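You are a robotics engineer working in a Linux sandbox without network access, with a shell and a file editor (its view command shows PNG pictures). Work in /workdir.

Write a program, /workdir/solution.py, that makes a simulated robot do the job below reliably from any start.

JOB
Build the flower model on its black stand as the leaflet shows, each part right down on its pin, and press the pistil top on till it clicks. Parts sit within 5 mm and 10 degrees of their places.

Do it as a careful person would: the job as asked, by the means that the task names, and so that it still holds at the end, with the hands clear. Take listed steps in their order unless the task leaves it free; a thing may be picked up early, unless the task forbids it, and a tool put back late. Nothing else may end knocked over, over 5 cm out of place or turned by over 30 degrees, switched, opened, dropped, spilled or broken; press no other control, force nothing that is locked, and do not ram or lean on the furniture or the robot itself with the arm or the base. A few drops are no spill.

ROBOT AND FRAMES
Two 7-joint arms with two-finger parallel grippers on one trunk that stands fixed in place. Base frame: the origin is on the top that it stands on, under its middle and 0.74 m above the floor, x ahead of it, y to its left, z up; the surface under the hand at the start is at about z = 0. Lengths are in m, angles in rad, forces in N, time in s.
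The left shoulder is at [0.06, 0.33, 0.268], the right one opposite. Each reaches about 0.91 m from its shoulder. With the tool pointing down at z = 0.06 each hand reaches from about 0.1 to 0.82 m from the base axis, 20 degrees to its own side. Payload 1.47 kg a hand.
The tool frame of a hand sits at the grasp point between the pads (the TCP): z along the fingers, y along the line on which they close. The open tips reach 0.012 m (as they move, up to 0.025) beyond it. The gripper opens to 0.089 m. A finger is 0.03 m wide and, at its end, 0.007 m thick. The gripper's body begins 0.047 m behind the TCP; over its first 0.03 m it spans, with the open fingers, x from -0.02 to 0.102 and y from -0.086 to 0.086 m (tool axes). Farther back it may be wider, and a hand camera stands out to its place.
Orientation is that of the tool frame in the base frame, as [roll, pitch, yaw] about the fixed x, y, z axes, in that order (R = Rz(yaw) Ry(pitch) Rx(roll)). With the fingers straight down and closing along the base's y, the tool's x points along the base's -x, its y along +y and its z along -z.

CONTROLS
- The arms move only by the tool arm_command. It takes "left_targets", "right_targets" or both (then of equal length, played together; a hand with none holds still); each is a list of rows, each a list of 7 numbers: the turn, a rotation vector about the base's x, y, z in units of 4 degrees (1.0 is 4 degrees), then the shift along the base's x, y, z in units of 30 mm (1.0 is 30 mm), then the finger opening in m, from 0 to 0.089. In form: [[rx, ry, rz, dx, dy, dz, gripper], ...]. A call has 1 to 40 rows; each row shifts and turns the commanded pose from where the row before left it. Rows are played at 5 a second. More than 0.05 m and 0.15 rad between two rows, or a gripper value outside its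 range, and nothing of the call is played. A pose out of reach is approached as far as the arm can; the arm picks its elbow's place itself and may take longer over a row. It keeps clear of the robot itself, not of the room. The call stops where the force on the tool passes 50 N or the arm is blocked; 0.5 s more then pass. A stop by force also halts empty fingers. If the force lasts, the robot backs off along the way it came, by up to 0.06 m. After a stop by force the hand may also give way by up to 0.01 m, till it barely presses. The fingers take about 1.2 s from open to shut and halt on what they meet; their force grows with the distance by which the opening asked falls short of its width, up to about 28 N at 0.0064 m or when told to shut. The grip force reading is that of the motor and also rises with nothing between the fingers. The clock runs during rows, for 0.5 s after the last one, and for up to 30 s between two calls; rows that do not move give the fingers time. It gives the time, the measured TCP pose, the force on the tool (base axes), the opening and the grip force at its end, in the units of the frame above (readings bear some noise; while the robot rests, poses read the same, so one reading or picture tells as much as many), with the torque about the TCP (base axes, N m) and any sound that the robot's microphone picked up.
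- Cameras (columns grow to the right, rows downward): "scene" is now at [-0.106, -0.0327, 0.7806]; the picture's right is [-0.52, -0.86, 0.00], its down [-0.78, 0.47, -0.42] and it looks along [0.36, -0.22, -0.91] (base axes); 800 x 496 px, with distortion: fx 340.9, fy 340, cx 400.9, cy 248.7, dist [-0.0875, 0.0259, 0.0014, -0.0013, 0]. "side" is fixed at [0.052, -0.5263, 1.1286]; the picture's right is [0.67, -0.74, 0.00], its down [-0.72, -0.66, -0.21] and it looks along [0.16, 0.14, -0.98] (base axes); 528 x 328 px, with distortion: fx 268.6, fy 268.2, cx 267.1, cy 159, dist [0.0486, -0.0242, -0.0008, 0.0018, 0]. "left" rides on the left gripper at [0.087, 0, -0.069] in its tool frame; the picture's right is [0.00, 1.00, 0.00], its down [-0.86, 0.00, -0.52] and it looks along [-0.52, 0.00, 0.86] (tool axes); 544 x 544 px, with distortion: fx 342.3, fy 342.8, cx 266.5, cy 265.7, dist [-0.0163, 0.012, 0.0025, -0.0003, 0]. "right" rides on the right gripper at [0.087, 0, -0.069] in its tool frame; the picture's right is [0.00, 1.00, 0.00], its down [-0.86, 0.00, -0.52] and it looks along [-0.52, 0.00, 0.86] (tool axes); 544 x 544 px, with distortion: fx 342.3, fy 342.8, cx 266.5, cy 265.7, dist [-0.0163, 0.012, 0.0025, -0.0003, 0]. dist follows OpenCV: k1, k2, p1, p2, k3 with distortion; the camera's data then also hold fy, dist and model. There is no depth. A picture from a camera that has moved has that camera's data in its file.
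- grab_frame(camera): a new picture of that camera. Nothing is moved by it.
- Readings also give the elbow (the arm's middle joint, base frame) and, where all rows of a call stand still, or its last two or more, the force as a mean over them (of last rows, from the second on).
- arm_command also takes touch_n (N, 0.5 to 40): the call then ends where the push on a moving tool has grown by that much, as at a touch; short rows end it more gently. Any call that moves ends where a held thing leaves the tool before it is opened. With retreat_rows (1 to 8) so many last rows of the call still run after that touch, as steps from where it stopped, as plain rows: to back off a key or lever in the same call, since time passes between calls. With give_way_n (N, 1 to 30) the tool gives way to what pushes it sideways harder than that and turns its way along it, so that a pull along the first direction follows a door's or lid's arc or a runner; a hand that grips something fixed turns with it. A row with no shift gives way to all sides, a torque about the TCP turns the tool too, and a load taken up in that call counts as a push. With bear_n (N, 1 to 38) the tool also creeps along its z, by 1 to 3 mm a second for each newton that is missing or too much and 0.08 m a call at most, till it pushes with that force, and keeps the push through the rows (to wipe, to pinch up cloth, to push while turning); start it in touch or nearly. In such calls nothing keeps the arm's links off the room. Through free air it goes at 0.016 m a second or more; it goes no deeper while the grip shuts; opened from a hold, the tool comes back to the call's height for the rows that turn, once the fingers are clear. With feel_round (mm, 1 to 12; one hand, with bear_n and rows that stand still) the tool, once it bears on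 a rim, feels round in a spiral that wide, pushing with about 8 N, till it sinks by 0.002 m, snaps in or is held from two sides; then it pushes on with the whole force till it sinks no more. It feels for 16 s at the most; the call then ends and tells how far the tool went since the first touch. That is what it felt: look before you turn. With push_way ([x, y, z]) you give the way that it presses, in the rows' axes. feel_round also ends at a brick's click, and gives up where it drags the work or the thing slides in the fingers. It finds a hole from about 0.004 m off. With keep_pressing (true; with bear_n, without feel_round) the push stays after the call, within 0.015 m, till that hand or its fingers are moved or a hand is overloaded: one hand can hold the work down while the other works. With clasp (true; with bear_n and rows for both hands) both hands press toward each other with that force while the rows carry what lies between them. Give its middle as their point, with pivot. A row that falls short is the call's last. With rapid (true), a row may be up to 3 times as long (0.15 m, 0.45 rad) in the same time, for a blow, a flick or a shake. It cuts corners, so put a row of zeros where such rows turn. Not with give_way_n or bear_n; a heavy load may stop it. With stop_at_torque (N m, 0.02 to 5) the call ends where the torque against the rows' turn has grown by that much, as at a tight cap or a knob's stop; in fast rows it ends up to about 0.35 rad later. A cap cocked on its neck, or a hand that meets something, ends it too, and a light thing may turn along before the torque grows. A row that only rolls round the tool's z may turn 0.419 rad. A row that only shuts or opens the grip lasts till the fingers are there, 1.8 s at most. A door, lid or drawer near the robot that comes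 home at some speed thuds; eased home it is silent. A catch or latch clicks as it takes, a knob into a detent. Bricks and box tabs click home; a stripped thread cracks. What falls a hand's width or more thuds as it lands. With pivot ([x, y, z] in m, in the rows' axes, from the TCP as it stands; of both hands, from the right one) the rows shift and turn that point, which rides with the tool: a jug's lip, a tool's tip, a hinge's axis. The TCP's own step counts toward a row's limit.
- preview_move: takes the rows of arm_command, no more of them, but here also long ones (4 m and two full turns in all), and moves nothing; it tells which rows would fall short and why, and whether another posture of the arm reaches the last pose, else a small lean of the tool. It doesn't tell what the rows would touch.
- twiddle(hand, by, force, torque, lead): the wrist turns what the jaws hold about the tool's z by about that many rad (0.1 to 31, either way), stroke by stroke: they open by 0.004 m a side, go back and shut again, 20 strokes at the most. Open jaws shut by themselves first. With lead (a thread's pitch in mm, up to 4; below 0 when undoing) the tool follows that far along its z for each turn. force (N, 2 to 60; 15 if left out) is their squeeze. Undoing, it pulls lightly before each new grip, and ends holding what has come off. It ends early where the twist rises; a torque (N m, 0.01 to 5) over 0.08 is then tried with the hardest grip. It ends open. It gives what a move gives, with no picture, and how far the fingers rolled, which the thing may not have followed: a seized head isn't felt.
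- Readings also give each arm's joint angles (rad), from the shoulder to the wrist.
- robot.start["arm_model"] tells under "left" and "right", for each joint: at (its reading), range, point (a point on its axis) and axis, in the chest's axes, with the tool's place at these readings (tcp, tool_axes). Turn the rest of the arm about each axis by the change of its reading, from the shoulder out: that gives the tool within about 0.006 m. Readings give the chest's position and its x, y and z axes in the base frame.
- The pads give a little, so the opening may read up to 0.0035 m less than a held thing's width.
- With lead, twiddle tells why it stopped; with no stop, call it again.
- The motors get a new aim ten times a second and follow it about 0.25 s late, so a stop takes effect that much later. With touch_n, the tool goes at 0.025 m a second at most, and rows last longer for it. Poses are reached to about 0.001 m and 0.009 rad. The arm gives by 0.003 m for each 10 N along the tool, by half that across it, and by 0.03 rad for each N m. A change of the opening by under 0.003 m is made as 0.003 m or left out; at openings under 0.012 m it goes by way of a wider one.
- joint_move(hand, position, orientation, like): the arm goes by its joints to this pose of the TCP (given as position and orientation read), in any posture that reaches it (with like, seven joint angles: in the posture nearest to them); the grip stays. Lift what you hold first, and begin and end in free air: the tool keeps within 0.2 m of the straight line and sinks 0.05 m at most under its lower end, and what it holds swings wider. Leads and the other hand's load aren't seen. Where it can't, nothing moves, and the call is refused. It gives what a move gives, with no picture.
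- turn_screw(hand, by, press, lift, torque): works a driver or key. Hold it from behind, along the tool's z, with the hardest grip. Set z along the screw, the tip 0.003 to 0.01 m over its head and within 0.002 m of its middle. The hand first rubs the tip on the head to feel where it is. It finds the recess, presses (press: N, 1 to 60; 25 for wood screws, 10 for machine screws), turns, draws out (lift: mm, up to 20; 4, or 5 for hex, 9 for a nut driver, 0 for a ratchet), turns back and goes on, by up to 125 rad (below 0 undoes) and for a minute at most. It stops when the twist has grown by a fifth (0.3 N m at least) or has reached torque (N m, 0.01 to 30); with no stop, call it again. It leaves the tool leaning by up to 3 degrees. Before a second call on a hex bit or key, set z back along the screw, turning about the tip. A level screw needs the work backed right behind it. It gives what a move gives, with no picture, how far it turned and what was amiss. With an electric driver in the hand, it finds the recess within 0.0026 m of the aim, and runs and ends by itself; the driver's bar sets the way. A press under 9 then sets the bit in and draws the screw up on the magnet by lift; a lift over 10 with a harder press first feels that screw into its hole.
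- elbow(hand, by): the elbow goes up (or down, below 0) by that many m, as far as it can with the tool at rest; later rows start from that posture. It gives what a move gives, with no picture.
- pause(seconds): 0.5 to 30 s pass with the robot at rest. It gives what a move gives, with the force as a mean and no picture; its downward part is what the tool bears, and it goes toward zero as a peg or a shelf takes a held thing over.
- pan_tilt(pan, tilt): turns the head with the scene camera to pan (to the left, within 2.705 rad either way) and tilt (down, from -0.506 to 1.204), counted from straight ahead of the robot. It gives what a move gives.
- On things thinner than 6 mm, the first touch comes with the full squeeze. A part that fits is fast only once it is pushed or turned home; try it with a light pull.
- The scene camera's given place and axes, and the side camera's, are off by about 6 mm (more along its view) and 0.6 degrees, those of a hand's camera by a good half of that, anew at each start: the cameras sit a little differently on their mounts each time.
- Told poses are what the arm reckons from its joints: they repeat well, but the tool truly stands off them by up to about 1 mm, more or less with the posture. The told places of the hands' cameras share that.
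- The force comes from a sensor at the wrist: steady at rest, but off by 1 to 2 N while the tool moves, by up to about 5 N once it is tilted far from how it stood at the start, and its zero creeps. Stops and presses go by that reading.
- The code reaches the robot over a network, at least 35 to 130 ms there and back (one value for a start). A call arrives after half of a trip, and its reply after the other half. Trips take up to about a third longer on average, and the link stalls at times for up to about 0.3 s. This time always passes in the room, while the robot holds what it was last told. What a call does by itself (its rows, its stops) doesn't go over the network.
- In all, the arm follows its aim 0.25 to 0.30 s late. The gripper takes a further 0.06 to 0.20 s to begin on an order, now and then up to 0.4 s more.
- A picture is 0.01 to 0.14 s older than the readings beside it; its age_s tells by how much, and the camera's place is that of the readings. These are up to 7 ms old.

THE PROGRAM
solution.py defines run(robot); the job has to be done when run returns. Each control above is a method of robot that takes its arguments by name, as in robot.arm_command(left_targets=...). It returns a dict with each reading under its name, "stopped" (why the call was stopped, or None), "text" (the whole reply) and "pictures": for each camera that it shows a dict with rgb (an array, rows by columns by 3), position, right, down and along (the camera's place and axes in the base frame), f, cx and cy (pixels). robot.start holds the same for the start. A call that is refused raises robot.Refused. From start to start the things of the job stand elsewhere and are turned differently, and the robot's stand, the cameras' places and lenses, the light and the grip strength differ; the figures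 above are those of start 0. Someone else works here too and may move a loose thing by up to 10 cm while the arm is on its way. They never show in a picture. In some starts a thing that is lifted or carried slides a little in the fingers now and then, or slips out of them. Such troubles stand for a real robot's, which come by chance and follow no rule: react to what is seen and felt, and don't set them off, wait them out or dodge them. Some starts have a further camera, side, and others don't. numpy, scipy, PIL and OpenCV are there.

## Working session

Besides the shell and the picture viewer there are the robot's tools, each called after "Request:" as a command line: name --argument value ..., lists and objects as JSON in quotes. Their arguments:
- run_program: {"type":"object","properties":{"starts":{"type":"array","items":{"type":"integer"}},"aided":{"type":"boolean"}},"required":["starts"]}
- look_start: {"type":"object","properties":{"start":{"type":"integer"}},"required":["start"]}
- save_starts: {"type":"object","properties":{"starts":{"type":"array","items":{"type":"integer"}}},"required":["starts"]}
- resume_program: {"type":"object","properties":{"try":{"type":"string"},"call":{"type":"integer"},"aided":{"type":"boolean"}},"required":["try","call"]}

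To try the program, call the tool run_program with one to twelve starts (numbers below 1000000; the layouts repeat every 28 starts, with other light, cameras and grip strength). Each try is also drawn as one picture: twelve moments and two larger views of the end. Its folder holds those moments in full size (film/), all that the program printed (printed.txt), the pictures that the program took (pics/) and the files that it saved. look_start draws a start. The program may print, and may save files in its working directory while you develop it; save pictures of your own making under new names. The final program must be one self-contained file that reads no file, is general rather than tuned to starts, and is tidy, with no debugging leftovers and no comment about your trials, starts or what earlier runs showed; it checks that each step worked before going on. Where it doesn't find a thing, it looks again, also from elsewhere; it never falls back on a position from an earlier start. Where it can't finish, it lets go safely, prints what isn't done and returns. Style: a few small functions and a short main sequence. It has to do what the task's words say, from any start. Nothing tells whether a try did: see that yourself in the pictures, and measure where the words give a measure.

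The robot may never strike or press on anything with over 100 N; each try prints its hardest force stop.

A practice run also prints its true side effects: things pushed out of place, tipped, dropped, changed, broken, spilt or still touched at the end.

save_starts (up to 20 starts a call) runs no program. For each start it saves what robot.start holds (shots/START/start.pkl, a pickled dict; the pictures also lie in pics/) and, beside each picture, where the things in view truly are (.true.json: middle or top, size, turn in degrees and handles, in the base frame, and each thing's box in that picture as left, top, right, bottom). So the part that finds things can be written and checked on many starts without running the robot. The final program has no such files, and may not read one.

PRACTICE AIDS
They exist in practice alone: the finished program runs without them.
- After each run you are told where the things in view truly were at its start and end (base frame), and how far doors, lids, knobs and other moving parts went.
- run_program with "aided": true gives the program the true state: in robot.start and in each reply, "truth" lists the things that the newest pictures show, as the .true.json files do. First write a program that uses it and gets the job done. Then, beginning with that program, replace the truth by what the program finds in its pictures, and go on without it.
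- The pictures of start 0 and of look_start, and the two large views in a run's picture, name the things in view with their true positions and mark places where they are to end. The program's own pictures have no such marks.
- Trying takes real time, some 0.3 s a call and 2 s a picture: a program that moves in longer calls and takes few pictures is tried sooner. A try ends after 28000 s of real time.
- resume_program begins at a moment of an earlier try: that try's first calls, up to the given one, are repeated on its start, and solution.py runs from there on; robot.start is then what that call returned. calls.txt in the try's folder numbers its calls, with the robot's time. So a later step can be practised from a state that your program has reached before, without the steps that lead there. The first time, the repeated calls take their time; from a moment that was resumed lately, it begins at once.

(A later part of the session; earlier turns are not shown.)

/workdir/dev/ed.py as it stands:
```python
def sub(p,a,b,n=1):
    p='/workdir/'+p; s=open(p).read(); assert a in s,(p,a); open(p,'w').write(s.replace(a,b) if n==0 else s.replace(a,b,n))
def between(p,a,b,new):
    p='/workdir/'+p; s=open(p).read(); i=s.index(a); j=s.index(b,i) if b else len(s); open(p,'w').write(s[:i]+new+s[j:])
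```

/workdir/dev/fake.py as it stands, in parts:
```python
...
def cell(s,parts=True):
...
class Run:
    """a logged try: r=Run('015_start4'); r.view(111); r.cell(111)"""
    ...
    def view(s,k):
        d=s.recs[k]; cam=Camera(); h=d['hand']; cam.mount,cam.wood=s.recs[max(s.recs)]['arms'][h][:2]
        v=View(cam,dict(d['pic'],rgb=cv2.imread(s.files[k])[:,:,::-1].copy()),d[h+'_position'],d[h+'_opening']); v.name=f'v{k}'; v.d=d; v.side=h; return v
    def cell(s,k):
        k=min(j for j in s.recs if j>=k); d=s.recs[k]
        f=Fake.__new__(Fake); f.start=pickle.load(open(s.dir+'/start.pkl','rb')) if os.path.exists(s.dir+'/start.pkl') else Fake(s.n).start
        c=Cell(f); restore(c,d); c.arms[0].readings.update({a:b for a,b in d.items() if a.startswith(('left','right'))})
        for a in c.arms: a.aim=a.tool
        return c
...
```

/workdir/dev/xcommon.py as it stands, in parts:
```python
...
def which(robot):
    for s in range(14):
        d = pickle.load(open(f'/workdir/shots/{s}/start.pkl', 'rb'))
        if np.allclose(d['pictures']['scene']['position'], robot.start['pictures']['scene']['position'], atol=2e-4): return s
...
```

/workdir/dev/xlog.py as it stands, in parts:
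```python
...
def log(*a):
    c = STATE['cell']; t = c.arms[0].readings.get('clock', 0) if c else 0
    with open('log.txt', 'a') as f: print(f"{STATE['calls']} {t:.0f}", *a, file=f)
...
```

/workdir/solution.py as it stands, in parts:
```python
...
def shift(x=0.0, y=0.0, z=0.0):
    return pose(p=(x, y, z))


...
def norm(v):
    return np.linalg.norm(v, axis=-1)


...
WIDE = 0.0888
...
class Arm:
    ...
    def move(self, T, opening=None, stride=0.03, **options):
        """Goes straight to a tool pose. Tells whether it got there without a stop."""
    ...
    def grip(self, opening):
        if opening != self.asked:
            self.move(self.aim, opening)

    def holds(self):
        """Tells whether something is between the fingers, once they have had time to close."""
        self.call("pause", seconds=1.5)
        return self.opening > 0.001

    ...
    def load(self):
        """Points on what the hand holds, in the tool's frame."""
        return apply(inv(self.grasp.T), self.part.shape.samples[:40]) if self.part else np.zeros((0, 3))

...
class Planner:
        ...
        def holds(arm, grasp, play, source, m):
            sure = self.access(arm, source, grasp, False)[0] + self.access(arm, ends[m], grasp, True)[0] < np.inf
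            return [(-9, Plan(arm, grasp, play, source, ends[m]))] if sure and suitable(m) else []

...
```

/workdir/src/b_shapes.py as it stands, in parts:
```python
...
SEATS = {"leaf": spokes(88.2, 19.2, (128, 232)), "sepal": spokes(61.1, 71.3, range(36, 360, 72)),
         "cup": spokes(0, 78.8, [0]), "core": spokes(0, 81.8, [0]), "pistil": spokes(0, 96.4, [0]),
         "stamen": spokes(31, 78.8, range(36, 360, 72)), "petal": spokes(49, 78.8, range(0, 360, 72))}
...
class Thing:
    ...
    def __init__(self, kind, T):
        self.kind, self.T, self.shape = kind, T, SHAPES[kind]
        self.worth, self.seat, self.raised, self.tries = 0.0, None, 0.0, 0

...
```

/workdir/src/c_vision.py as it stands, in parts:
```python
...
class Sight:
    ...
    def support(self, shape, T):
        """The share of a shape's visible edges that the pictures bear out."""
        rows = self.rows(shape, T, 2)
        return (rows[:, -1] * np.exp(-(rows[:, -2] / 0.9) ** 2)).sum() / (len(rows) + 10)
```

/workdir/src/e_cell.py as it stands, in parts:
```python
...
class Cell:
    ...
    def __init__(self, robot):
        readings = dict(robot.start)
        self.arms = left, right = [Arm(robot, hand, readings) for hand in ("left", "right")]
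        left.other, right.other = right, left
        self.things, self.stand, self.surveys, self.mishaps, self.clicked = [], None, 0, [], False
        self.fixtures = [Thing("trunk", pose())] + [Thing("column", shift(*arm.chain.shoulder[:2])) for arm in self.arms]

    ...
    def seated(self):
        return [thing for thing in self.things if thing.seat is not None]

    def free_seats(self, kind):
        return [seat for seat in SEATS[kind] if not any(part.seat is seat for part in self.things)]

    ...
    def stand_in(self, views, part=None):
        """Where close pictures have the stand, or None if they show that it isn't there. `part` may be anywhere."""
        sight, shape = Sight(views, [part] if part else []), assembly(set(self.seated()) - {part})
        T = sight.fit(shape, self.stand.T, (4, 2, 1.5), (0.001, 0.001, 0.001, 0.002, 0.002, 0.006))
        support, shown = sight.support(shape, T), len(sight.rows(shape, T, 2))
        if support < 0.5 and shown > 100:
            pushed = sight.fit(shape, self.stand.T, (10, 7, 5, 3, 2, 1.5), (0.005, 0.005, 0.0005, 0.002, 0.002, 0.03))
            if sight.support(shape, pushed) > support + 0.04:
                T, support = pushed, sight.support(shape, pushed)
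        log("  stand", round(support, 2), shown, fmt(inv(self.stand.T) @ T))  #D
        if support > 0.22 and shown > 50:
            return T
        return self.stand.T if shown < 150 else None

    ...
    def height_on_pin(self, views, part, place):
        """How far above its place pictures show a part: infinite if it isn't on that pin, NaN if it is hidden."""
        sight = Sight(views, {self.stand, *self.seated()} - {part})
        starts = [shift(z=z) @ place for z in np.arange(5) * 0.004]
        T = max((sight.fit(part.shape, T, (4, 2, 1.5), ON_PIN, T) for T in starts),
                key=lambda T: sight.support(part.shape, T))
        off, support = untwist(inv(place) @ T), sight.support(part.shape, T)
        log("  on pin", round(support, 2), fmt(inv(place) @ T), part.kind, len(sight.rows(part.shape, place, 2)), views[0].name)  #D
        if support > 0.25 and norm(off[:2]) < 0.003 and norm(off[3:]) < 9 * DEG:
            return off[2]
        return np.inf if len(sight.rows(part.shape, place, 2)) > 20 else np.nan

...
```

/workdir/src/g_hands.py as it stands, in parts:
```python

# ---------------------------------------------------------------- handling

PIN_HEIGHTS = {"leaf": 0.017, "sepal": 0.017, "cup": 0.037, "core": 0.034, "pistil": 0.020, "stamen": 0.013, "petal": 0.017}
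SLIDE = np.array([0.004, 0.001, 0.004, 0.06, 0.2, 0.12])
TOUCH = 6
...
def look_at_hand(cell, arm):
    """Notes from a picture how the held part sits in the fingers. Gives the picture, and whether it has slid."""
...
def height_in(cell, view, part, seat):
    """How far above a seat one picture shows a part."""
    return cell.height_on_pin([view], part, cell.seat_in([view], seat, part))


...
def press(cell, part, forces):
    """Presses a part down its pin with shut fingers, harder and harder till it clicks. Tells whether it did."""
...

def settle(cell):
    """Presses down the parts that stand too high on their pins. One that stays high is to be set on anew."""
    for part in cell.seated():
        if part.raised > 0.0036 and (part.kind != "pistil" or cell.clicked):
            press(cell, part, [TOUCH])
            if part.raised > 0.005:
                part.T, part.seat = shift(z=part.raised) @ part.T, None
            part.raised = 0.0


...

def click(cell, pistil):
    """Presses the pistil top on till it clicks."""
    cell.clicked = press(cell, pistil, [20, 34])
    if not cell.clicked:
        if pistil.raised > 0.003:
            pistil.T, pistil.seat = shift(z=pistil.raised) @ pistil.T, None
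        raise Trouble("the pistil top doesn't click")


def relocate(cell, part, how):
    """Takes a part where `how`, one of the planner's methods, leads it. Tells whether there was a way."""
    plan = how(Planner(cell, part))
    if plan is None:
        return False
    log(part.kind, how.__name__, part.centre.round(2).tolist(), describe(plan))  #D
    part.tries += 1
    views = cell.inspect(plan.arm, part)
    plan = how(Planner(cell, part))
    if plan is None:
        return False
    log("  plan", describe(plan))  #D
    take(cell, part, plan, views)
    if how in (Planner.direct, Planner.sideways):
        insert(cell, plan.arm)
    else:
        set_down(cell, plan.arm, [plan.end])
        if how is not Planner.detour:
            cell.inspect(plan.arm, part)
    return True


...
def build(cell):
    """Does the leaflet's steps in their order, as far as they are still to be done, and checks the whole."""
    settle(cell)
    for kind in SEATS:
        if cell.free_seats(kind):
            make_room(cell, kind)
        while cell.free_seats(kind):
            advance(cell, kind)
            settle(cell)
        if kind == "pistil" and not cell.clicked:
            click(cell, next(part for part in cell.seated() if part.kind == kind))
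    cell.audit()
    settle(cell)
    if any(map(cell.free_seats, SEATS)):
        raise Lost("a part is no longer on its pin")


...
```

```bash
cd /workdir/dev && PYTHONPATH=. python - <<'EOF'
from ed import *
sub('src/b_shapes.py','self.worth, self.seat, self.raised, self.tries = 0.0, None, 0.0, 0','self.worth, self.tries, self.seat, self.raised, self.clicked = 0.0, 0, None, 0.0, False')
sub('src/e_cell.py','self.things, self.stand, self.surveys, self.mishaps, self.clicked = [], None, 0, [], False','self.things, self.stand, self.surveys, self.mishaps = [], None, 0, []')
between('src/g_hands.py','def click(','def relocate(','''def unseat(part):
    """Notes that a part that stands too high on its pin is to be set on anew."""
    part.T, part.seat, part.raised = shift(z=part.raised) @ part.T, None, 0.0


def settle(cell):
    """Presses the pistil top on till it clicks, and presses down any other part that stands too high."""
    for part in cell.seated():
        if part.kind == "pistil" and not part.clicked and part.tries < 9:
            part.tries += 3
            part.clicked = press(cell, part, [20, 34]) or press(cell, part, [34])
        elif part.raised > 0.0036:
            press(cell, part, [TOUCH])
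        if part.raised > 0.005:
            unseat(part)
        part.raised = 0.0


''')
between('src/g_hands.py','def settle(cell):\n    """Presses down the parts','\n\n# ------','')
sub('src/g_hands.py','''        if kind == "pistil" and not cell.clicked:
            click(cell, next(part for part in cell.seated() if part.kind == kind))
''','')
sub('src/g_hands.py','    if not cell.clicked:\n','    if not any(part.clicked for part in cell.seated()):\n')
sub('src/g_hands.py','''        if part.kind == "pistil" and not part.clicked and part.tries < 9:
            part.tries += 3
''','''        if part.kind == "pistil" and not part.clicked and len(cell.free_seats("stamen")) == len(SEATS["stamen"]):
''')
sub('src/g_hands.py','''    part.T, part.seat, part.raised = shift(z=part.raised) @ part.T, None, 0.0
''','''    part.T, part.seat = shift(z=part.raised) @ part.T, None
''')
between('src/g_hands.py','def unseat(','def settle','')
sub('src/g_hands.py','            unseat(part)\n','            part.T, part.seat = shift(z=part.raised) @ part.T, None\n')
sub('src/g_hands.py','any other part that stands too high."""','any other part that stands too high.\n\n    One that stays too high counts as loose again."""')
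EOF
sed -n '/^def insert/,/^def make_room/p' ../src/g_hands.py
python - <<'EOF'
import pickle
keys={s:[round(x,4) for x in pickle.load(open(f'/workdir/shots/{s}/start.pkl','rb'))['pictures']['scene']['position']] for s in (1,11,12,13)}
open('/workdir/dev/exp14.py','w').write('''
KEYS = %r
DROPS = {1: [('sepal', 4), ('core', 1), ('stamen', 3), ('petal', 5), ('petal', 2)], 11: [('sepal', 2), ('pistil', 1), ('stamen', 5), ('petal', 4), ('petal', 1)],
         12: [('leaf', 1), ('sepal', 1), ('stamen', 4), ('stamen', 1), ('petal', 3)], 13: [('sepal', 5), ('cup', 1), ('stamen', 2), ('petal', 3), ('petal', 1)]}
_slide_on, RND = slide_on, np.random.default_rng(1)
def slide_on(cell, arm, end):
    p = arm.robot.start['pictures']['scene']['position']
    drops = next((DROPS[s] for s in KEYS if norm(np.subtract(KEYS[s], p)) < 3e-4), [])
    key = (arm.part.kind, len(cell.free_seats(arm.part.kind)))
    if key in drops:
        drops.remove(key); log('STAGED DROP', key)
        arm.move(shift(*RND.normal(0, 0.025, 2)) @ arm.aim, touch_n=6)
        arm.grip(min(WIDE, arm.opening + 0.015)); arm.grip(0); arm.holds(); look_at_hand(cell, arm)
    _slide_on(cell, arm, end)
''' % keys)
EOF
cd /workdir; dev/build.sh dev/xlog.py dev/exp14.py; python -m pyflakes solution.py 2>/dev/null | head; cd dev; OMP_NUM_THREADS=1 python - <<'EOF'
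from fake import *
r=Run('021_start3'); 
for k in (390,392,500,801):
    k=min(j for j in r.recs if j>=k); c=r.cell(k); v=r.view(k); a=c.arms[v.side=='right']
    if a.part:
        a.picture=lambda:v; look_at_hand(c,a); s=c.free_seats(a.part.kind)[0]; print(height_in(c,v,a.part,s))
EOF
```

```text
def insert(cell, arm):
    """Sets the held part on a free pin and sees that it is right down. If it doesn't go on, it is still held."""
    part = arm.part
    end, out = carry(cell, arm, Planner.on_seats)
    gate, end = arm.aim, inv(cell.stand.T) @ end
    log("  to", part.kind, (end[:2, 3] / MM).round(), "lean", round(180 - tiltof(gate)))  #D
    try:
        slide_on(cell, arm, end)
    except Trouble:
        cell.mishaps.append((arm, cell.stand.T @ end @ arm.grasp.T))
        arm.move(shift(z=max(0, gate[2, 3] - out[2, 3] - arm.aim[2, 3])) @ arm.aim, touch_n=2 * TOUCH)
        arm.move(gate)
        raise
    part.T, part.seat = cell.stand.T @ end, min(cell.free_seats(part.kind), key=lambda seat: norm((seat - end)[:3, 3]))
    let_go(cell, arm)
    views = chain([arm.picture()], islice(cell.looks(arm, part), 3))
    arm.move(out @ arm.aim)
    part.raised = next(filter(np.isfinite, (height_in(cell, view, part, end) for view in views)), None)
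    if part.raised is None:
        part.seat, part.raised = None, 0.0
        raise Lost(f"the {part.kind} hasn't stayed on its pin")




# ---------------------------------------------------------------- the job

def settle(cell):
    """Presses the pistil top on till it clicks, and presses down any other part that stands too high.

    One that stays too high counts as loose again."""
    for part in cell.seated():
        if part.kind == "pistil" and not part.clicked and len(cell.free_seats("stamen")) == len(SEATS["stamen"]):
            part.clicked = press(cell, part, [20, 34]) or press(cell, part, [34])
        elif part.raised > 0.0036:
            press(cell, part, [TOUCH])
        if part.raised > 0.005:
            part.T, part.seat = shift(z=part.raised) @ part.T, None
        part.raised = 0.0


def relocate(cell, part, how):
    """Takes a part where `how`, one of the planner's methods, leads it. Tells whether there was a way."""
    plan = how(Planner(cell, part))
    if plan is None:
        return False
    log(part.kind, how.__name__, part.centre.round(2).tolist(), describe(plan))  #D
    part.tries += 1
    views = cell.inspect(plan.arm, part)
    plan = how(Planner(cell, part))
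    if plan is None:
        return False
    log("  plan", describe(plan))  #D
    take(cell, part, plan, views)
    if how in (Planner.direct, Planner.sideways):
        insert(cell, plan.arm)
    else:
        set_down(cell, plan.arm, [plan.end])
        if how is not Planner.detour:
            cell.inspect(plan.arm, part)
    return True


def make_room(cell, kind):
  held 0.73 [0. 0. -0.][-0. -0.1 0. ] open 32.3 v390
  stand 0.48 657 [0.8 0.5 0.8][0.1 -0.1 0. ]
  on pin 0.13 [-0.1 0.2 16.9][-2.4 -0.1 -0.2] cup 209 v390
inf
  held 0.7 [0.1 0. 0. ][0.4 -0.4 0.1] open 32.3 v395
  stand 0.46 480 [0.2 0. 0.8][0.1 0. 0.1]
  on pin 0.71 [-0.4 0.  1.2][-0.5 0.1 0.6] cup 210 v395
0.001209522358535997
  held 0.62 [0.2 -0.1 0.3][-0.1 -0.3 0.1] open 77.5 v802
  stand 0.58 125 [-0.  0.5 0.6][0. -0. 0.]
  on pin 0.0 [0. -0. -0.][0. 0. -0.] petal 0 v802
nan
```

```bash
cd /workdir/dev && PYTHONPATH=. python - <<'EOF'
from ed import *
sub('src/e_cell.py','''                key=lambda T: sight.support(part.shape, T))
        off, support''','''                key=lambda T: sight.support(part.shape, T) - 8 * (T - place)[2, 3])
        off, support''')
sub('src/g_hands.py','''on its pin")



''','''on its pin")

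''')
EOF
cd /workdir; dev/build.sh dev/xlog.py dev/exp14.py; cd dev; OMP_NUM_THREADS=1 timeout 300 python t13.py 3 | tail -4
```

```text
   slow route 8
  detour petal 8 38 r w13+11 tip[-1, 0, 5] lean 2/4 to [0.05, -0.6] 1s
  direct petal 8 32 r w79+11 tip[48, 0, 38] lean 32/0 to [0.3, -0.39] 0s
  time 94
```

Request:
run_program --starts '[2,4,5,6,7,8,9,10,1,11,12,13]'

```text
start 2: the program ran to its end; ended at 1963 s after 942 calls; force stops 0; side effects: none; picture: runs/026_start2/film.png
truly, at the start (base frame, m): flower model stand middle [0.315, -0.26, 0.058], turned -90.0 degrees; model leaf middle [0.429, 0.058, 0.019], turned -169.0 degrees; model leaf middle [0.204, -0.618, 0.02], turned -82.0 degrees; narrow sepal middle [0.456, -0.674, 0.01], turned 122.0 degrees; model petal middle [0.307, 0.091, 0.036], turned -1.0 degrees; stamen middle [0.308, -0.453, 0.042], turned -92.0 degrees; narrow sepal middle [0.381, -0.417, 0.016], turned 124.0 degrees; model petal middle [0.305, 0.008, 0.036], turned -1.0 degrees; stamen middle [0.307, -0.492, 0.042], turned -92.0 degrees; narrow sepal middle [0.46, -0.268, 0.01], turned 92.0 degrees; model petal middle [0.303, -0.075, 0.036], turned -1.0 degrees; stamen middle [0.305, -0.531, 0.042], turned -92.0 degrees; narrow sepal middle [0.34, -0.542, 0.02], turned -89.0 degrees; model petal middle [0.119, -0.159, 0.005], turned -101.0 degrees; stamen middle [0.304, -0.57, 0.042], turned -92.0 degrees; narrow sepal middle [0.175, -0.492, 0.01], turned -97.0 degrees
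truly, at the end (base frame, m): flower model stand middle [0.315, -0.26, 0.058], turned -90.0 degrees; model leaf middle [0.236, -0.361, 0.039], turned -128.0 degrees; model leaf middle [0.236, -0.159, 0.039], turned 128.0 degrees; narrow sepal middle [0.387, -0.313, 0.088], turned -36.0 degrees; model petal middle [0.407, -0.26, 0.106], turned 0.0 degrees; stamen middle [0.306, -0.231, 0.112], turned -87.0 degrees; narrow sepal middle [0.226, -0.26, 0.088], turned 180.0 degrees; model petal middle [0.241, -0.206, 0.106], turned 144.0 degrees; stamen middle [0.284, -0.26, 0.112], turned 64.0 degrees; narrow sepal middle [0.287, -0.175, 0.088], turned 108.0 degrees; model petal middle [0.343, -0.173, 0.106], turned 72.0 degrees; stamen middle [0.306, -0.289, 0.112], turned -83.0 degrees; narrow sepal middle [0.387, -0.208, 0.088], turned 36.0 degrees; model petal middle [0.344, -0.347, 0.106], turned -72.0 degrees; stamen middle [0.34, -0.278, 0.112], turned 133.0 degrees; narrow sepal middle [0.286, -0.344, 0.088], turned -110.0 degrees

start 4: the program did not end by itself; ended at 173 s after 77 calls; force stops 0; side effects: none; picture: runs/026_start4/film.png
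truly, at the start (base frame, m): flower model stand middle [0.343, -0.042, 0.058], turned -107.0 degrees; model leaf middle [0.439, 0.409, 0.014], turned 114.0 degrees; model leaf middle [0.263, -0.505, 0.009], turned -29.0 degrees; narrow sepal middle [0.437, -0.231, 0.013], turned 153.0 degrees; model petal middle [0.288, 0.357, 0.036], turned -5.0 degrees; stamen middle [0.323, -0.241, 0.042], turned -90.0 degrees; narrow sepal middle [0.42, -0.487, 0.01], turned 154.0 degrees; model petal middle [0.281, 0.274, 0.036], turned -5.0 degrees; stamen middle [0.323, -0.28, 0.042], turned -90.0 degrees; narrow sepal middle [0.147, -0.03, 0.01], turned 68.0 degrees; model petal middle [0.274, 0.191, 0.036], turned -5.0 degrees; stamen middle [0.323, -0.319, 0.042], turned -90.0 degrees; narrow sepal middle [0.243, -0.251, 0.02], turned -124.0 degrees; model petal middle [0.395, 0.264, 0.036], turned -5.0 degrees; stamen middle [0.323, -0.358, 0.042], turned -90.0 degrees; narrow sepal middle [0.504, -0.314, 0.01], turned 63.0 degrees
truly, at the end (base frame, m): flower model stand middle [0.343, -0.042, 0.058], turned -107.0 degrees; model leaf middle [0.238, -0.116, 0.039], turned -145.0 degrees; model leaf middle [0.263, -0.505, 0.009], turned -29.0 degrees; narrow sepal middle [0.437, -0.231, 0.013], turned 153.0 degrees; model petal middle [0.288, 0.357, 0.036], turned -5.0 degrees; stamen middle [0.323, -0.241, 0.042], turned -90.0 degrees; narrow sepal middle [0.42, -0.487, 0.01], turned 154.0 degrees; model petal middle [0.281, 0.274, 0.036], turned -5.0 degrees; stamen middle [0.323, -0.28, 0.042], turned -90.0 degrees; narrow sepal middle [0.147, -0.03, 0.01], turned 68.0 degrees; model petal middle [0.274, 0.191, 0.036], turned -5.0 degrees; stamen middle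 [0.323, -0.319, 0.042], turned -90.0 degrees; narrow sepal middle [0.243, -0.251, 0.02], turned -124.0 degrees; model petal middle [0.395, 0.264, 0.036], turned -5.0 degrees; stamen middle [0.323, -0.358, 0.042], turned -90.0 degrees; narrow sepal middle [0.504, -0.314, 0.01], turned 63.0 degrees

start 5: the program ran to its end; ended at 2126 s after 1090 calls; force stops 0; side effects: none; picture: runs/026_start5/film.png
truly, at the start (base frame, m): flower model stand middle [0.302, -0.089, 0.058], turned -88.0 degrees; model leaf middle [0.427, 0.394, 0.013], turned 91.0 degrees; model leaf middle [0.268, -0.429, 0.029], turned -4.0 degrees; narrow sepal middle [0.492, -0.325, 0.01], turned -177.0 degrees; model petal middle [0.187, 0.346, 0.01], turned -3.0 degrees; stamen middle [0.321, -0.24, 0.042], turned -94.0 degrees; narrow sepal middle [0.453, -0.128, 0.01], turned 91.0 degrees; model petal middle [0.261, 0.221, 0.036], turned 1.0 degrees; stamen middle [0.318, -0.279, 0.042], turned -94.0 degrees; model petal middle [0.166, 0.087, 0.005], turned 173.0 degrees; stamen middle [0.316, -0.318, 0.042], turned -94.0 degrees; narrow sepal middle [0.189, -0.248, 0.01], turned 54.0 degrees; model petal middle [0.501, 0.256, 0.005], turned -107.0 degrees; stamen middle [0.313, -0.357, 0.042], turned -94.0 degrees; narrow sepal middle [0.508, -0.401, 0.01], turned 153.0 degrees; model petal middle [0.377, 0.14, 0.036], turned 1.0 degrees
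truly, at the end (base frame, m): flower model stand middle [0.302, -0.089, 0.058], turned -88.0 degrees; model leaf middle [0.227, -0.193, 0.039], turned -126.0 degrees; model leaf middle [0.22, 0.01, 0.039], turned 130.0 degrees; narrow sepal middle [0.213, -0.092, 0.088], turned -178.0 degrees; model petal middle [0.334, -0.174, 0.107], turned -69.0 degrees; stamen middle [0.292, -0.06, 0.112], turned -16.0 degrees; narrow sepal middle [0.272, -0.005, 0.088], turned 110.0 degrees; model petal middle [0.226, -0.038, 0.107], turned 146.0 degrees; stamen middle [0.271, -0.09, 0.112], turned 60.0 degrees; narrow sepal middle [0.373, -0.034, 0.088], turned 38.0 degrees; model petal middle [0.393, -0.086, 0.106], turned 2.0 degrees; stamen middle [0.328, -0.106, 0.112], turned 133.0 degrees; narrow sepal middle [0.277, -0.175, 0.088], turned -106.0 degrees; model petal middle [0.23, -0.145, 0.106], turned -142.0 degrees; stamen middle [0.326, -0.07, 0.112], turned -150.0 degrees; narrow sepal middle [0.376, -0.139, 0.088], turned -34.0 degrees

start 6: the program ran to its end; ended at 1784 s after 933 calls; force stops 0; side effects: none; picture: runs/026_start6/film.png
truly, at the start (base frame, m): flower model stand middle [0.308, -0.392, 0.058], turned -85.0 degrees; model leaf middle [0.335, -0.008, 0.013], turned -118.0 degrees; model leaf middle [0.063, -0.788, 0.009], turned 147.0 degrees; narrow sepal middle [0.253, -0.832, 0.016], turned -135.0 degrees; model petal middle [0.155, -0.021, 0.011], turned 168.0 degrees; stamen middle [0.273, -0.591, 0.042], turned -90.0 degrees; narrow sepal middle [0.055, -0.653, 0.01], turned -176.0 degrees; model petal middle [0.212, -0.134, 0.036], turned 5.0 degrees; stamen middle [0.273, -0.63, 0.042], turned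 -90.0 degrees; narrow sepal middle [0.459, -0.785, 0.01], turned 168.0 degrees; model petal middle [0.219, -0.217, 0.036], turned 5.0 degrees; stamen middle [0.273, -0.669, 0.042], turned -90.0 degrees; narrow sepal middle [0.403, -0.653, 0.016], turned -4.0 degrees; model petal middle [0.327, -0.125, 0.036], turned 5.0 degrees; stamen middle [0.273, -0.708, 0.042], turned -90.0 degrees; narrow sepal middle [0.385, -0.736, 0.02], turned 68.0 degrees
truly, at the end (base frame, m): flower model stand middle [0.309, -0.392, 0.058], turned -85.0 degrees; model leaf middle [0.239, -0.5, 0.039], turned -123.0 degrees; model leaf middle [0.221, -0.298, 0.039], turned 133.0 degrees; narrow sepal middle [0.289, -0.479, 0.088], turned -103.0 degrees; model petal middle [0.23, -0.345, 0.106], turned 149.0 degrees; stamen middle [0.296, -0.363, 0.112], turned -87.0 degrees; narrow sepal middle [0.385, -0.437, 0.088], turned -31.0 degrees; model petal middle [0.345, -0.476, 0.106], turned -67.0 degrees; stamen middle [0.278, -0.395, 0.112], turned -8.0 degrees; narrow sepal middle [0.376, -0.333, 0.088], turned 41.0 degrees; model petal middle [0.329, -0.302, 0.107], turned 77.0 degrees; stamen middle [0.335, -0.408, 0.112], turned 135.0 degrees; narrow sepal middle [0.274, -0.31, 0.088], turned 113.0 degrees; model petal middle [0.24, -0.452, 0.106], turned -139.0 degrees; stamen middle [0.332, -0.372, 0.112], turned -152.0 degrees; narrow sepal middle [0.22, -0.4, 0.088], turned -175.0 degrees

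start 7: the program ran to its end; ended at 1345 s after 728 calls; force stops 0; side effects: none; picture: runs/026_start7/film.png
truly, at the start (base frame, m): flower model stand middle [0.333, -0.254, 0.058], turned -165.0 degrees; model leaf middle [0.466, 0.18, 0.014], turned 97.0 degrees; model leaf middle [0.284, -0.633, 0.029], turned 0.0 degrees; narrow sepal middle [0.495, -0.619, 0.01], turned -159.0 degrees; model petal middle [0.255, 0.174, 0.006], turned -176.0 degrees; stamen middle [0.323, -0.441, 0.042], turned -90.0 degrees; narrow sepal middle [0.412, -0.531, 0.02], turned -135.0 degrees; model petal middle [0.175, -0.034, 0.005], turned -101.0 degrees; stamen middle [0.323, -0.48, 0.042], turned -90.0 degrees; narrow sepal middle [0.113, -0.601, 0.01], turned -165.0 degrees; model petal middle [0.303, -0.053, 0.036], turned -1.0 degrees; stamen middle [0.323, -0.519, 0.042], turned -90.0 degrees; narrow sepal middle [0.569, -0.68, 0.01], turned -8.0 degrees; model petal middle [0.42, 0.028, 0.036], turned -1.0 degrees; stamen middle [0.323, -0.558, 0.042], turned -90.0 degrees; narrow sepal middle [0.26, -0.501, 0.02], turned 154.0 degrees
truly, at the end (base frame, m): flower model stand middle [0.333, -0.254, 0.058], turned -165.0 degrees; model leaf middle [0.215, -0.204, 0.039], turned 157.0 degrees; model leaf middle [0.41, -0.151, 0.039], turned 53.0 degrees; narrow sepal middle [0.302, -0.337, 0.088], turned -111.0 degrees; model petal middle [0.425, -0.258, 0.107], turned -3.0 degrees; stamen middle [0.359, -0.237, 0.112], turned -162.0 degrees; narrow sepal middle [0.31, -0.167, 0.088], turned 105.0 degrees; model petal middle [0.357, -0.342, 0.106], turned -75.0 degrees; stamen middle [0.325, -0.224, 0.112], turned -88.0 degrees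; narrow sepal middle [0.403, -0.309, 0.088], turned -39.0 degrees; model petal middle [0.262, -0.196, 0.106], turned 141.0 degrees; stamen middle [0.322, -0.283, 0.112], turned 109.0 degrees; narrow sepal middle [0.244, -0.249, 0.088], turned 177.0 degrees; model petal middle [0.366, -0.168, 0.106], turned 69.0 degrees; stamen middle [0.358, -0.273, 0.112], turned 128.0 degrees; narrow sepal middle [0.408, -0.205, 0.088], turned 33.0 degrees

start 8: the program ran to its end; ended at 2285 s after 1081 calls; force stops 0; side effects: none; picture: runs/026_start8/film.png
truly, at the start (base frame, m): flower model stand middle [0.22, -0.106, 0.058], turned 175.0 degrees; model leaf middle [0.521, 0.24, 0.009], turned -131.0 degrees; model leaf middle [0.162, -0.546, 0.014], turned 60.0 degrees; narrow sepal middle [0.358, -0.297, 0.027], turned 0.0 degrees; model petal middle [0.223, 0.289, 0.011], turned 59.0 degrees; stamen middle [0.273, -0.291, 0.042], turned -90.0 degrees; narrow sepal middle [0.04, -0.206, 0.01], turned 174.0 degrees; model petal middle [0.207, 0.163, 0.036], turned 3.0 degrees; stamen middle [0.273, -0.33, 0.042], turned -90.0 degrees; narrow sepal middle [0.533, -0.482, 0.01], turned 68.0 degrees; model petal middle [0.212, 0.08, 0.036], turned 3.0 degrees; stamen middle [0.273, -0.369, 0.042], turned -90.0 degrees; narrow sepal middle [0.507, -0.38, 0.01], turned 55.0 degrees; model petal middle [0.322, 0.169, 0.036], turned 3.0 degrees; stamen middle [0.273, -0.408, 0.042], turned -90.0 degrees; narrow sepal middle [0.37, -0.526, 0.014], turned 107.0 degrees
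truly, at the end (base frame, m): flower model stand middle [0.22, -0.106, 0.058], turned 175.0 degrees; model leaf middle [0.328, -0.036, 0.039], turned 33.0 degrees; model leaf middle [0.126, -0.019, 0.039], turned 137.0 degrees; narrow sepal middle [0.227, -0.017, 0.088], turned 85.0 degrees; model petal middle [0.28, -0.037, 0.106], turned 50.0 degrees; stamen middle [0.25, -0.099, 0.112], turned 176.0 degrees; narrow sepal middle [0.307, -0.085, 0.088], turned 13.0 degrees; model petal middle [0.172, -0.028, 0.106], turned 121.0 degrees; stamen middle [0.222, -0.075, 0.112], turned -107.0 degrees; narrow sepal middle [0.138, -0.072, 0.088], turned 157.0 degrees; model petal middle [0.212, -0.197, 0.107], turned -95.0 degrees; stamen middle [0.2, -0.129, 0.112], turned 51.0 degrees; narrow sepal middle [0.162, -0.174, 0.088], turned -131.0 degrees; model petal middle [0.131, -0.127, 0.106], turned -167.0 degrees; stamen middle [0.236, -0.133, 0.112], turned 131.0 degrees; narrow sepal middle [0.267, -0.182, 0.088], turned -59.0 degrees

start 9: the program did not end by itself; ended at 478 s after 213 calls; force stops 0; side effects: none; picture: runs/026_start9/film.png
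truly, at the start (base frame, m): flower model stand middle [0.347, -0.191, 0.058], turned 5.0 degrees; model leaf middle [0.45, 0.264, 0.009], turned -110.0 degrees; model leaf middle [0.24, -0.531, 0.014], turned 6.0 degrees; narrow sepal middle [0.172, -0.148, 0.01], turned -31.0 degrees; model petal middle [0.21, 0.251, 0.01], turned -21.0 degrees; stamen middle [0.323, -0.341, 0.042], turned -90.0 degrees; narrow sepal middle [0.511, -0.37, 0.01], turned -73.0 degrees; model petal middle [0.251, 0.115, 0.036], turned 5.0 degrees; stamen middle [0.323, -0.38, 0.042], turned -90.0 degrees; narrow sepal middle [0.414, -0.583, 0.012], turned 135.0 degrees; model petal middle [0.233, -0.013, 0.011], turned -118.0 degrees; stamen middle [0.323, -0.419, 0.042], turned -90.0 degrees; narrow sepal middle [0.094, -0.212, 0.01], turned 154.0 degrees; model petal middle [0.366, 0.126, 0.036], turned 5.0 degrees; stamen middle [0.323, -0.458, 0.042], turned -90.0 degrees; narrow sepal middle [0.314, -0.605, 0.01], turned 6.0 degrees
truly, at the end (base frame, m): flower model stand middle [0.347, -0.191, 0.058], turned 5.0 degrees; model leaf middle [0.079, 0.147, 0.009], turned 136.0 degrees; model leaf middle [0.454, -0.261, 0.039], turned -33.0 degrees; narrow sepal middle [0.172, -0.148, 0.01], turned -31.0 degrees; model petal middle [0.21, 0.251, 0.01], turned -21.0 degrees; stamen middle [0.323, -0.341, 0.042], turned -90.0 degrees; narrow sepal middle [0.511, -0.37, 0.01], turned -73.0 degrees; model petal middle [0.251, 0.115, 0.036], turned 5.0 degrees; stamen middle [0.323, -0.38, 0.042], turned -90.0 degrees; narrow sepal middle [0.414, -0.583, 0.012], turned 135.0 degrees; model petal middle [0.233, -0.013, 0.011], turned -118.0 degrees; stamen middle [0.323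, -0.419, 0.042], turned -90.0 degrees; narrow sepal middle [0.094, -0.212, 0.01], turned 154.0 degrees; model petal middle [0.366, 0.126, 0.036], turned 5.0 degrees; stamen middle [0.323, -0.458, 0.042], turned -90.0 degrees; narrow sepal middle [0.314, -0.605, 0.01], turned 6.0 degrees

start 10: the program did not end by itself; ended at 51 s after 42 calls; force stops 0; side effects: none; picture: runs/026_start10/film.png
truly, at the start (base frame, m): flower model stand middle [0.246, 0.013, 0.058], turned -94.0 degrees; model leaf middle [0.512, 0.395, 0.014], turned -16.0 degrees; model leaf middle [0.198, -0.406, 0.009], turned 137.0 degrees; narrow sepal middle [0.356, -0.454, 0.01], turned -173.0 degrees; model petal middle [0.312, 0.387, 0.036], turned -7.0 degrees; stamen middle [0.269, -0.17, 0.042], turned -81.0 degrees; narrow sepal middle [0.209, -0.177, 0.016], turned 93.0 degrees; model petal middle [0.076, 0.208, 0.005], turned -79.0 degrees; stamen middle [0.276, -0.208, 0.042], turned -81.0 degrees; narrow sepal middle [0.53, -0.366, 0.01], turned 76.0 degrees; model petal middle [0.293, 0.222, 0.036], turned -7.0 degrees; stamen middle [0.282, -0.247, 0.042], turned -81.0 degrees; narrow sepal middle [0.445, -0.175, 0.01], turned -118.0 degrees; model petal middle [0.416, 0.291, 0.036], turned -7.0 degrees; stamen middle [0.288, -0.285, 0.042], turned -81.0 degrees; narrow sepal middle [0.405, -0.062, 0.01], turned 78.0 degrees
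truly, at the end (base frame, m): flower model stand middle [0.246, 0.013, 0.058], turned -94.0 degrees; model leaf middle [0.512, 0.395, 0.014], turned -16.0 degrees; model leaf middle [0.198, -0.406, 0.009], turned 137.0 degrees; narrow sepal middle [0.356, -0.454, 0.01], turned -173.0 degrees; model petal middle [0.312, 0.387, 0.036], turned -7.0 degrees; stamen middle [0.269, -0.17, 0.042], turned -81.0 degrees; narrow sepal middle [0.209, -0.177, 0.016], turned 93.0 degrees; model petal middle [0.076, 0.208, 0.005], turned -79.0 degrees; stamen middle [0.276, -0.208, 0.042], turned -81.0 degrees; narrow sepal middle [0.53, -0.366, 0.01], turned 76.0 degrees; model petal middle [0.293, 0.222, 0.036], turned -7.0 degrees; stamen middle [0.282, -0.247, 0.042], turned -81.0 degrees; narrow sepal middle [0.445, -0.175, 0.01], turned -118.0 degrees; model petal middle [0.416, 0.291, 0.036], turned -7.0 degrees; stamen middle [0.288, -0.285, 0.042], turned -81.0 degrees; narrow sepal middle [0.405, -0.062, 0.01], turned 78.0 degrees

start 1: the program did not end by itself; ended at 1274 s after 640 calls; force stops 0; side effects: none; picture: runs/026_start1/film.png
truly, at the start (base frame, m): flower model stand middle [0.318, -0.122, 0.058], turned -91.0 degrees; model leaf middle [0.425, 0.344, 0.009], turned 118.0 degrees; model leaf middle [0.147, -0.601, 0.009], turned 1.0 degrees; narrow sepal middle [0.114, -0.188, 0.01], turned -142.0 degrees; model petal middle [0.25, 0.248, 0.011], turned 128.0 degrees; stamen middle [0.323, -0.341, 0.042], turned -90.0 degrees; narrow sepal middle [0.253, -0.619, 0.01], turned -152.0 degrees; model petal middle [0.278, 0.125, 0.036], turned 0.0 degrees; stamen middle [0.323, -0.38, 0.042], turned -90.0 degrees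; narrow sepal middle [0.441, -0.324, 0.011], turned 180.0 degrees; model petal middle [0.278, 0.042, 0.036], turned 0.0 degrees; stamen middle [0.323, -0.419, 0.042], turned -90.0 degrees; narrow sepal middle [0.146, -0.461, 0.01], turned 173.0 degrees; model petal middle [0.393, 0.125, 0.036], turned 0.0 degrees; stamen middle [0.323, -0.458, 0.042], turned -90.0 degrees; narrow sepal middle [0.499, -0.471, 0.01], turned 109.0 degrees
truly, at the end (base frame, m): flower model stand middle [0.318, -0.122, 0.058], turned -91.0 degrees; model leaf middle [0.237, -0.222, 0.039], turned -129.0 degrees; model leaf middle [0.241, -0.019, 0.039], turned 127.0 degrees; narrow sepal middle [0.292, -0.037, 0.088], turned 107.0 degrees; model petal middle [0.25, 0.248, 0.011], turned 128.0 degrees; stamen middle [0.323, -0.341, 0.042], turned -90.0 degrees; narrow sepal middle [0.391, -0.071, 0.088], turned 35.0 degrees; model petal middle [0.278, 0.125, 0.036], turned 0.0 degrees; stamen middle [0.323, -0.38, 0.042], turned -90.0 degrees; narrow sepal middle [0.289, -0.206, 0.088], turned -109.0 degrees; model petal middle [0.582, -0.473, 0.005], turned -4.0 degrees; stamen middle [0.323, -0.419, 0.042], turned -90.0 degrees; narrow sepal middle [0.118, -0.023, 0.016], turned -139.0 degrees; model petal middle [0.393, 0.125, 0.036], turned 0.0 degrees; stamen middle [0.323, -0.458, 0.042], turned -90.0 degrees; narrow sepal middle [0.389, -0.176, 0.088], turned -37.0 degrees

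start 11: the program ran to its end; ended at 2767 s after 1286 calls; force stops 0; side effects: none; picture: runs/026_start11/film.png
truly, at the start (base frame, m): flower model stand middle [0.337, -0.226, 0.058], turned 89.0 degrees; model leaf middle [0.291, 0.122, 0.029], turned 6.0 degrees; model leaf middle [0.179, -0.635, 0.009], turned 90.0 degrees; narrow sepal middle [0.42, -0.445, 0.02], turned -31.0 degrees; model petal middle [0.129, 0.136, 0.011], turned 177.0 degrees; stamen middle [0.323, -0.441, 0.042], turned -90.0 degrees; narrow sepal middle [0.435, -0.556, 0.02], turned 94.0 degrees; model petal middle [0.188, 0.027, 0.036], turned 6.0 degrees; stamen middle [0.323, -0.48, 0.042], turned -90.0 degrees; narrow sepal middle [0.35, -0.711, 0.01], turned -4.0 degrees; model petal middle [0.197, -0.055, 0.036], turned 6.0 degrees; stamen middle [0.323, -0.519, 0.042], turned -90.0 degrees; narrow sepal middle [0.525, -0.534, 0.01], turned 86.0 degrees; model petal middle [0.303, 0.04, 0.036], turned 6.0 degrees; stamen middle [0.323, -0.558, 0.042], turned -90.0 degrees; narrow sepal middle [0.583, -0.658, 0.01], turned -95.0 degrees
truly, at the end (base frame, m): flower model stand middle [0.337, -0.226, 0.058], turned 89.0 degrees; model leaf middle [0.417, -0.126, 0.039], turned 51.0 degrees; model leaf middle [0.415, -0.328, 0.039], turned -53.0 degrees; narrow sepal middle [0.363, -0.311, 0.088], turned -73.0 degrees; model petal middle [0.129, 0.136, 0.011], turned 177.0 degrees; stamen middle [0.323, -0.441, 0.042], turned -90.0 degrees; narrow sepal middle [0.426, -0.227, 0.088], turned -1.0 degrees; model petal middle [0.188, 0.027, 0.036], turned 6.0 degrees; stamen middle [0.323, -0.48, 0.042], turned -90.0 degrees; narrow sepal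 middle [0.211, -0.238, 0.016], turned -40.0 degrees; model petal middle [0.101, -0.585, 0.005], turned 1.0 degrees; stamen middle [0.323, -0.519, 0.042], turned -90.0 degrees; narrow sepal middle [0.265, -0.172, 0.088], turned 143.0 degrees; model petal middle [0.302, 0.04, 0.036], turned 6.0 degrees; stamen middle [0.323, -0.558, 0.042], turned -90.0 degrees; narrow sepal middle [0.366, -0.141, 0.088], turned 72.0 degrees
Not done: 1 of the sepal parts.
Not done: 1 of the cup parts.
Not done: 1 of the core parts.
Not done: 1 of the pistil parts.
Not done: 5 of the stamen parts.
Not done: 5 of the petal parts.
Not done: the pistil top hasn't clicked.

start 12: the program ran to its end; ended at 3174 s after 1585 calls; force stops 0; side effects: none; picture: runs/026_start12/film.png
truly, at the start (base frame, m): flower model stand middle [0.318, 0.051, 0.058], turned -178.0 degrees; model leaf middle [0.367, 0.478, 0.029], turned -5.0 degrees; model leaf middle [0.241, -0.328, 0.009], turned 110.0 degrees; narrow sepal middle [0.271, -0.228, 0.02], turned 29.0 degrees; model petal middle [0.254, 0.489, 0.036], turned -5.0 degrees; stamen middle [0.331, -0.111, 0.042], turned -89.0 degrees; narrow sepal middle [0.418, -0.164, 0.027], turned 1.0 degrees; model petal middle [0.246, 0.406, 0.036], turned -5.0 degrees; stamen middle [0.332, -0.15, 0.042], turned -89.0 degrees; narrow sepal middle [0.377, -0.32, 0.014], turned 88.0 degrees; model petal middle [0.184, 0.274, 0.011], turned -169.0 degrees; stamen middle [0.333, -0.189, 0.042], turned -89.0 degrees; narrow sepal middle [0.42, -0.248, 0.02], turned -82.0 degrees; model petal middle [0.361, 0.395, 0.036], turned -5.0 degrees; stamen middle [0.334, -0.228, 0.042], turned -89.0 degrees; narrow sepal middle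 [0.093, -0.027, 0.01], turned -141.0 degrees
truly, at the end (base frame, m): flower model stand middle [0.318, 0.051, 0.058], turned -178.0 degrees; model leaf middle [0.416, 0.133, 0.039], turned 40.0 degrees; model leaf middle [0.214, 0.127, 0.039], turned 144.0 degrees; narrow sepal middle [0.268, -0.023, 0.088], turned -124.0 degrees; model petal middle [0.254, 0.489, 0.036], turned -5.0 degrees; stamen middle [0.347, 0.061, 0.112], turned -103.0 degrees; narrow sepal middle [0.402, 0.081, 0.088], turned 20.0 degrees; model petal middle [0.246, 0.406, 0.036], turned -5.0 degrees; stamen middle [0.276, 0.123, 0.026], turned 33.0 degrees; narrow sepal middle [0.232, 0.075, 0.088], turned 164.0 degrees; model petal middle [0.184, 0.274, 0.011], turned -169.0 degrees; stamen middle [0.3, 0.025, 0.112], turned 43.0 degrees; narrow sepal middle [0.372, -0.02, 0.088], turned -52.0 degrees; model petal middle [0.361, 0.395, 0.036], turned -5.0 degrees; stamen middle [0.337, 0.026, 0.112], turned 124.0 degrees; narrow sepal middle [0.315, 0.14, 0.088], turned 92.0 degrees
Not done: 1 of the stamen parts.
Not done: 5 of the petal parts.

start 13: the program ran to its end; ended at 2827 s after 1393 calls; force stops 0; side effects: none; picture: runs/026_start13/film.png
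truly, at the start (base frame, m): flower model stand middle [0.315, 0.04, 0.058], turned -90.0 degrees; model leaf middle [0.409, 0.448, 0.014], turned 143.0 degrees; model leaf middle [0.182, -0.258, 0.014], turned 166.0 degrees; narrow sepal middle [0.139, 0.058, 0.01], turned -170.0 degrees; model petal middle [0.276, 0.424, 0.036], turned -10.0 degrees; stamen middle [0.278, -0.112, 0.042], turned -96.0 degrees; narrow sepal middle [0.454, 0.009, 0.01], turned -97.0 degrees; model petal middle [0.262, 0.343, 0.036], turned -10.0 degrees; stamen middle [0.274, -0.15, 0.042], turned -96.0 degrees; narrow sepal middle [0.421, -0.218, 0.016], turned 0.0 degrees; model petal middle [0.248, 0.261, 0.036], turned -10.0 degrees; stamen middle [0.27, -0.189, 0.042], turned -96.0 degrees; narrow sepal middle [0.473, -0.319, 0.01], turned 25.0 degrees; model petal middle [0.375, 0.323, 0.036], turned -10.0 degrees; stamen middle [0.266, -0.228, 0.042], turned -96.0 degrees; narrow sepal middle [0.36, -0.292, 0.019], turned -26.0 degrees
truly, at the end (base frame, m): flower model stand middle [0.315, 0.04, 0.058], turned -90.0 degrees; model leaf middle [0.236, 0.141, 0.039], turned 128.0 degrees; model leaf middle [0.236, -0.061, 0.039], turned -128.0 degrees; narrow sepal middle [0.226, 0.04, 0.088], turned 180.0 degrees; model petal middle [0.276, 0.424, 0.037], turned -10.0 degrees; stamen middle [0.46, -0.2, 0.032], turned 45.0 degrees; narrow sepal middle [0.288, 0.125, 0.088], turned 107.0 degrees; model petal middle [0.262, 0.343, 0.036], turned -10.0 degrees; stamen middle [0.44, -0.36, 0.032], turned 78.0 degrees; narrow sepal middle [0.387, -0.012, 0.088], turned -36.0 degrees; model petal middle [0.559, 0.381, 0.005], turned 90.0 degrees; stamen middle [0.27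, -0.189, 0.042], turned -96.0 degrees; narrow sepal middle [0.288, -0.045, 0.088], turned -108.0 degrees; model petal middle [0.375, 0.323, 0.036], turned -10.0 degrees; stamen middle [0.266, -0.228, 0.042], turned -96.0 degrees; narrow sepal middle [0.387, 0.093, 0.088], turned 36.0 degrees
Not done: 1 of the cup parts.
Not done: 1 of the core parts.
Not done: 1 of the pistil parts.
Not done: 5 of the stamen parts.
Not done: 5 of the petal parts.
Not done: the pistil top hasn't clicked.
```

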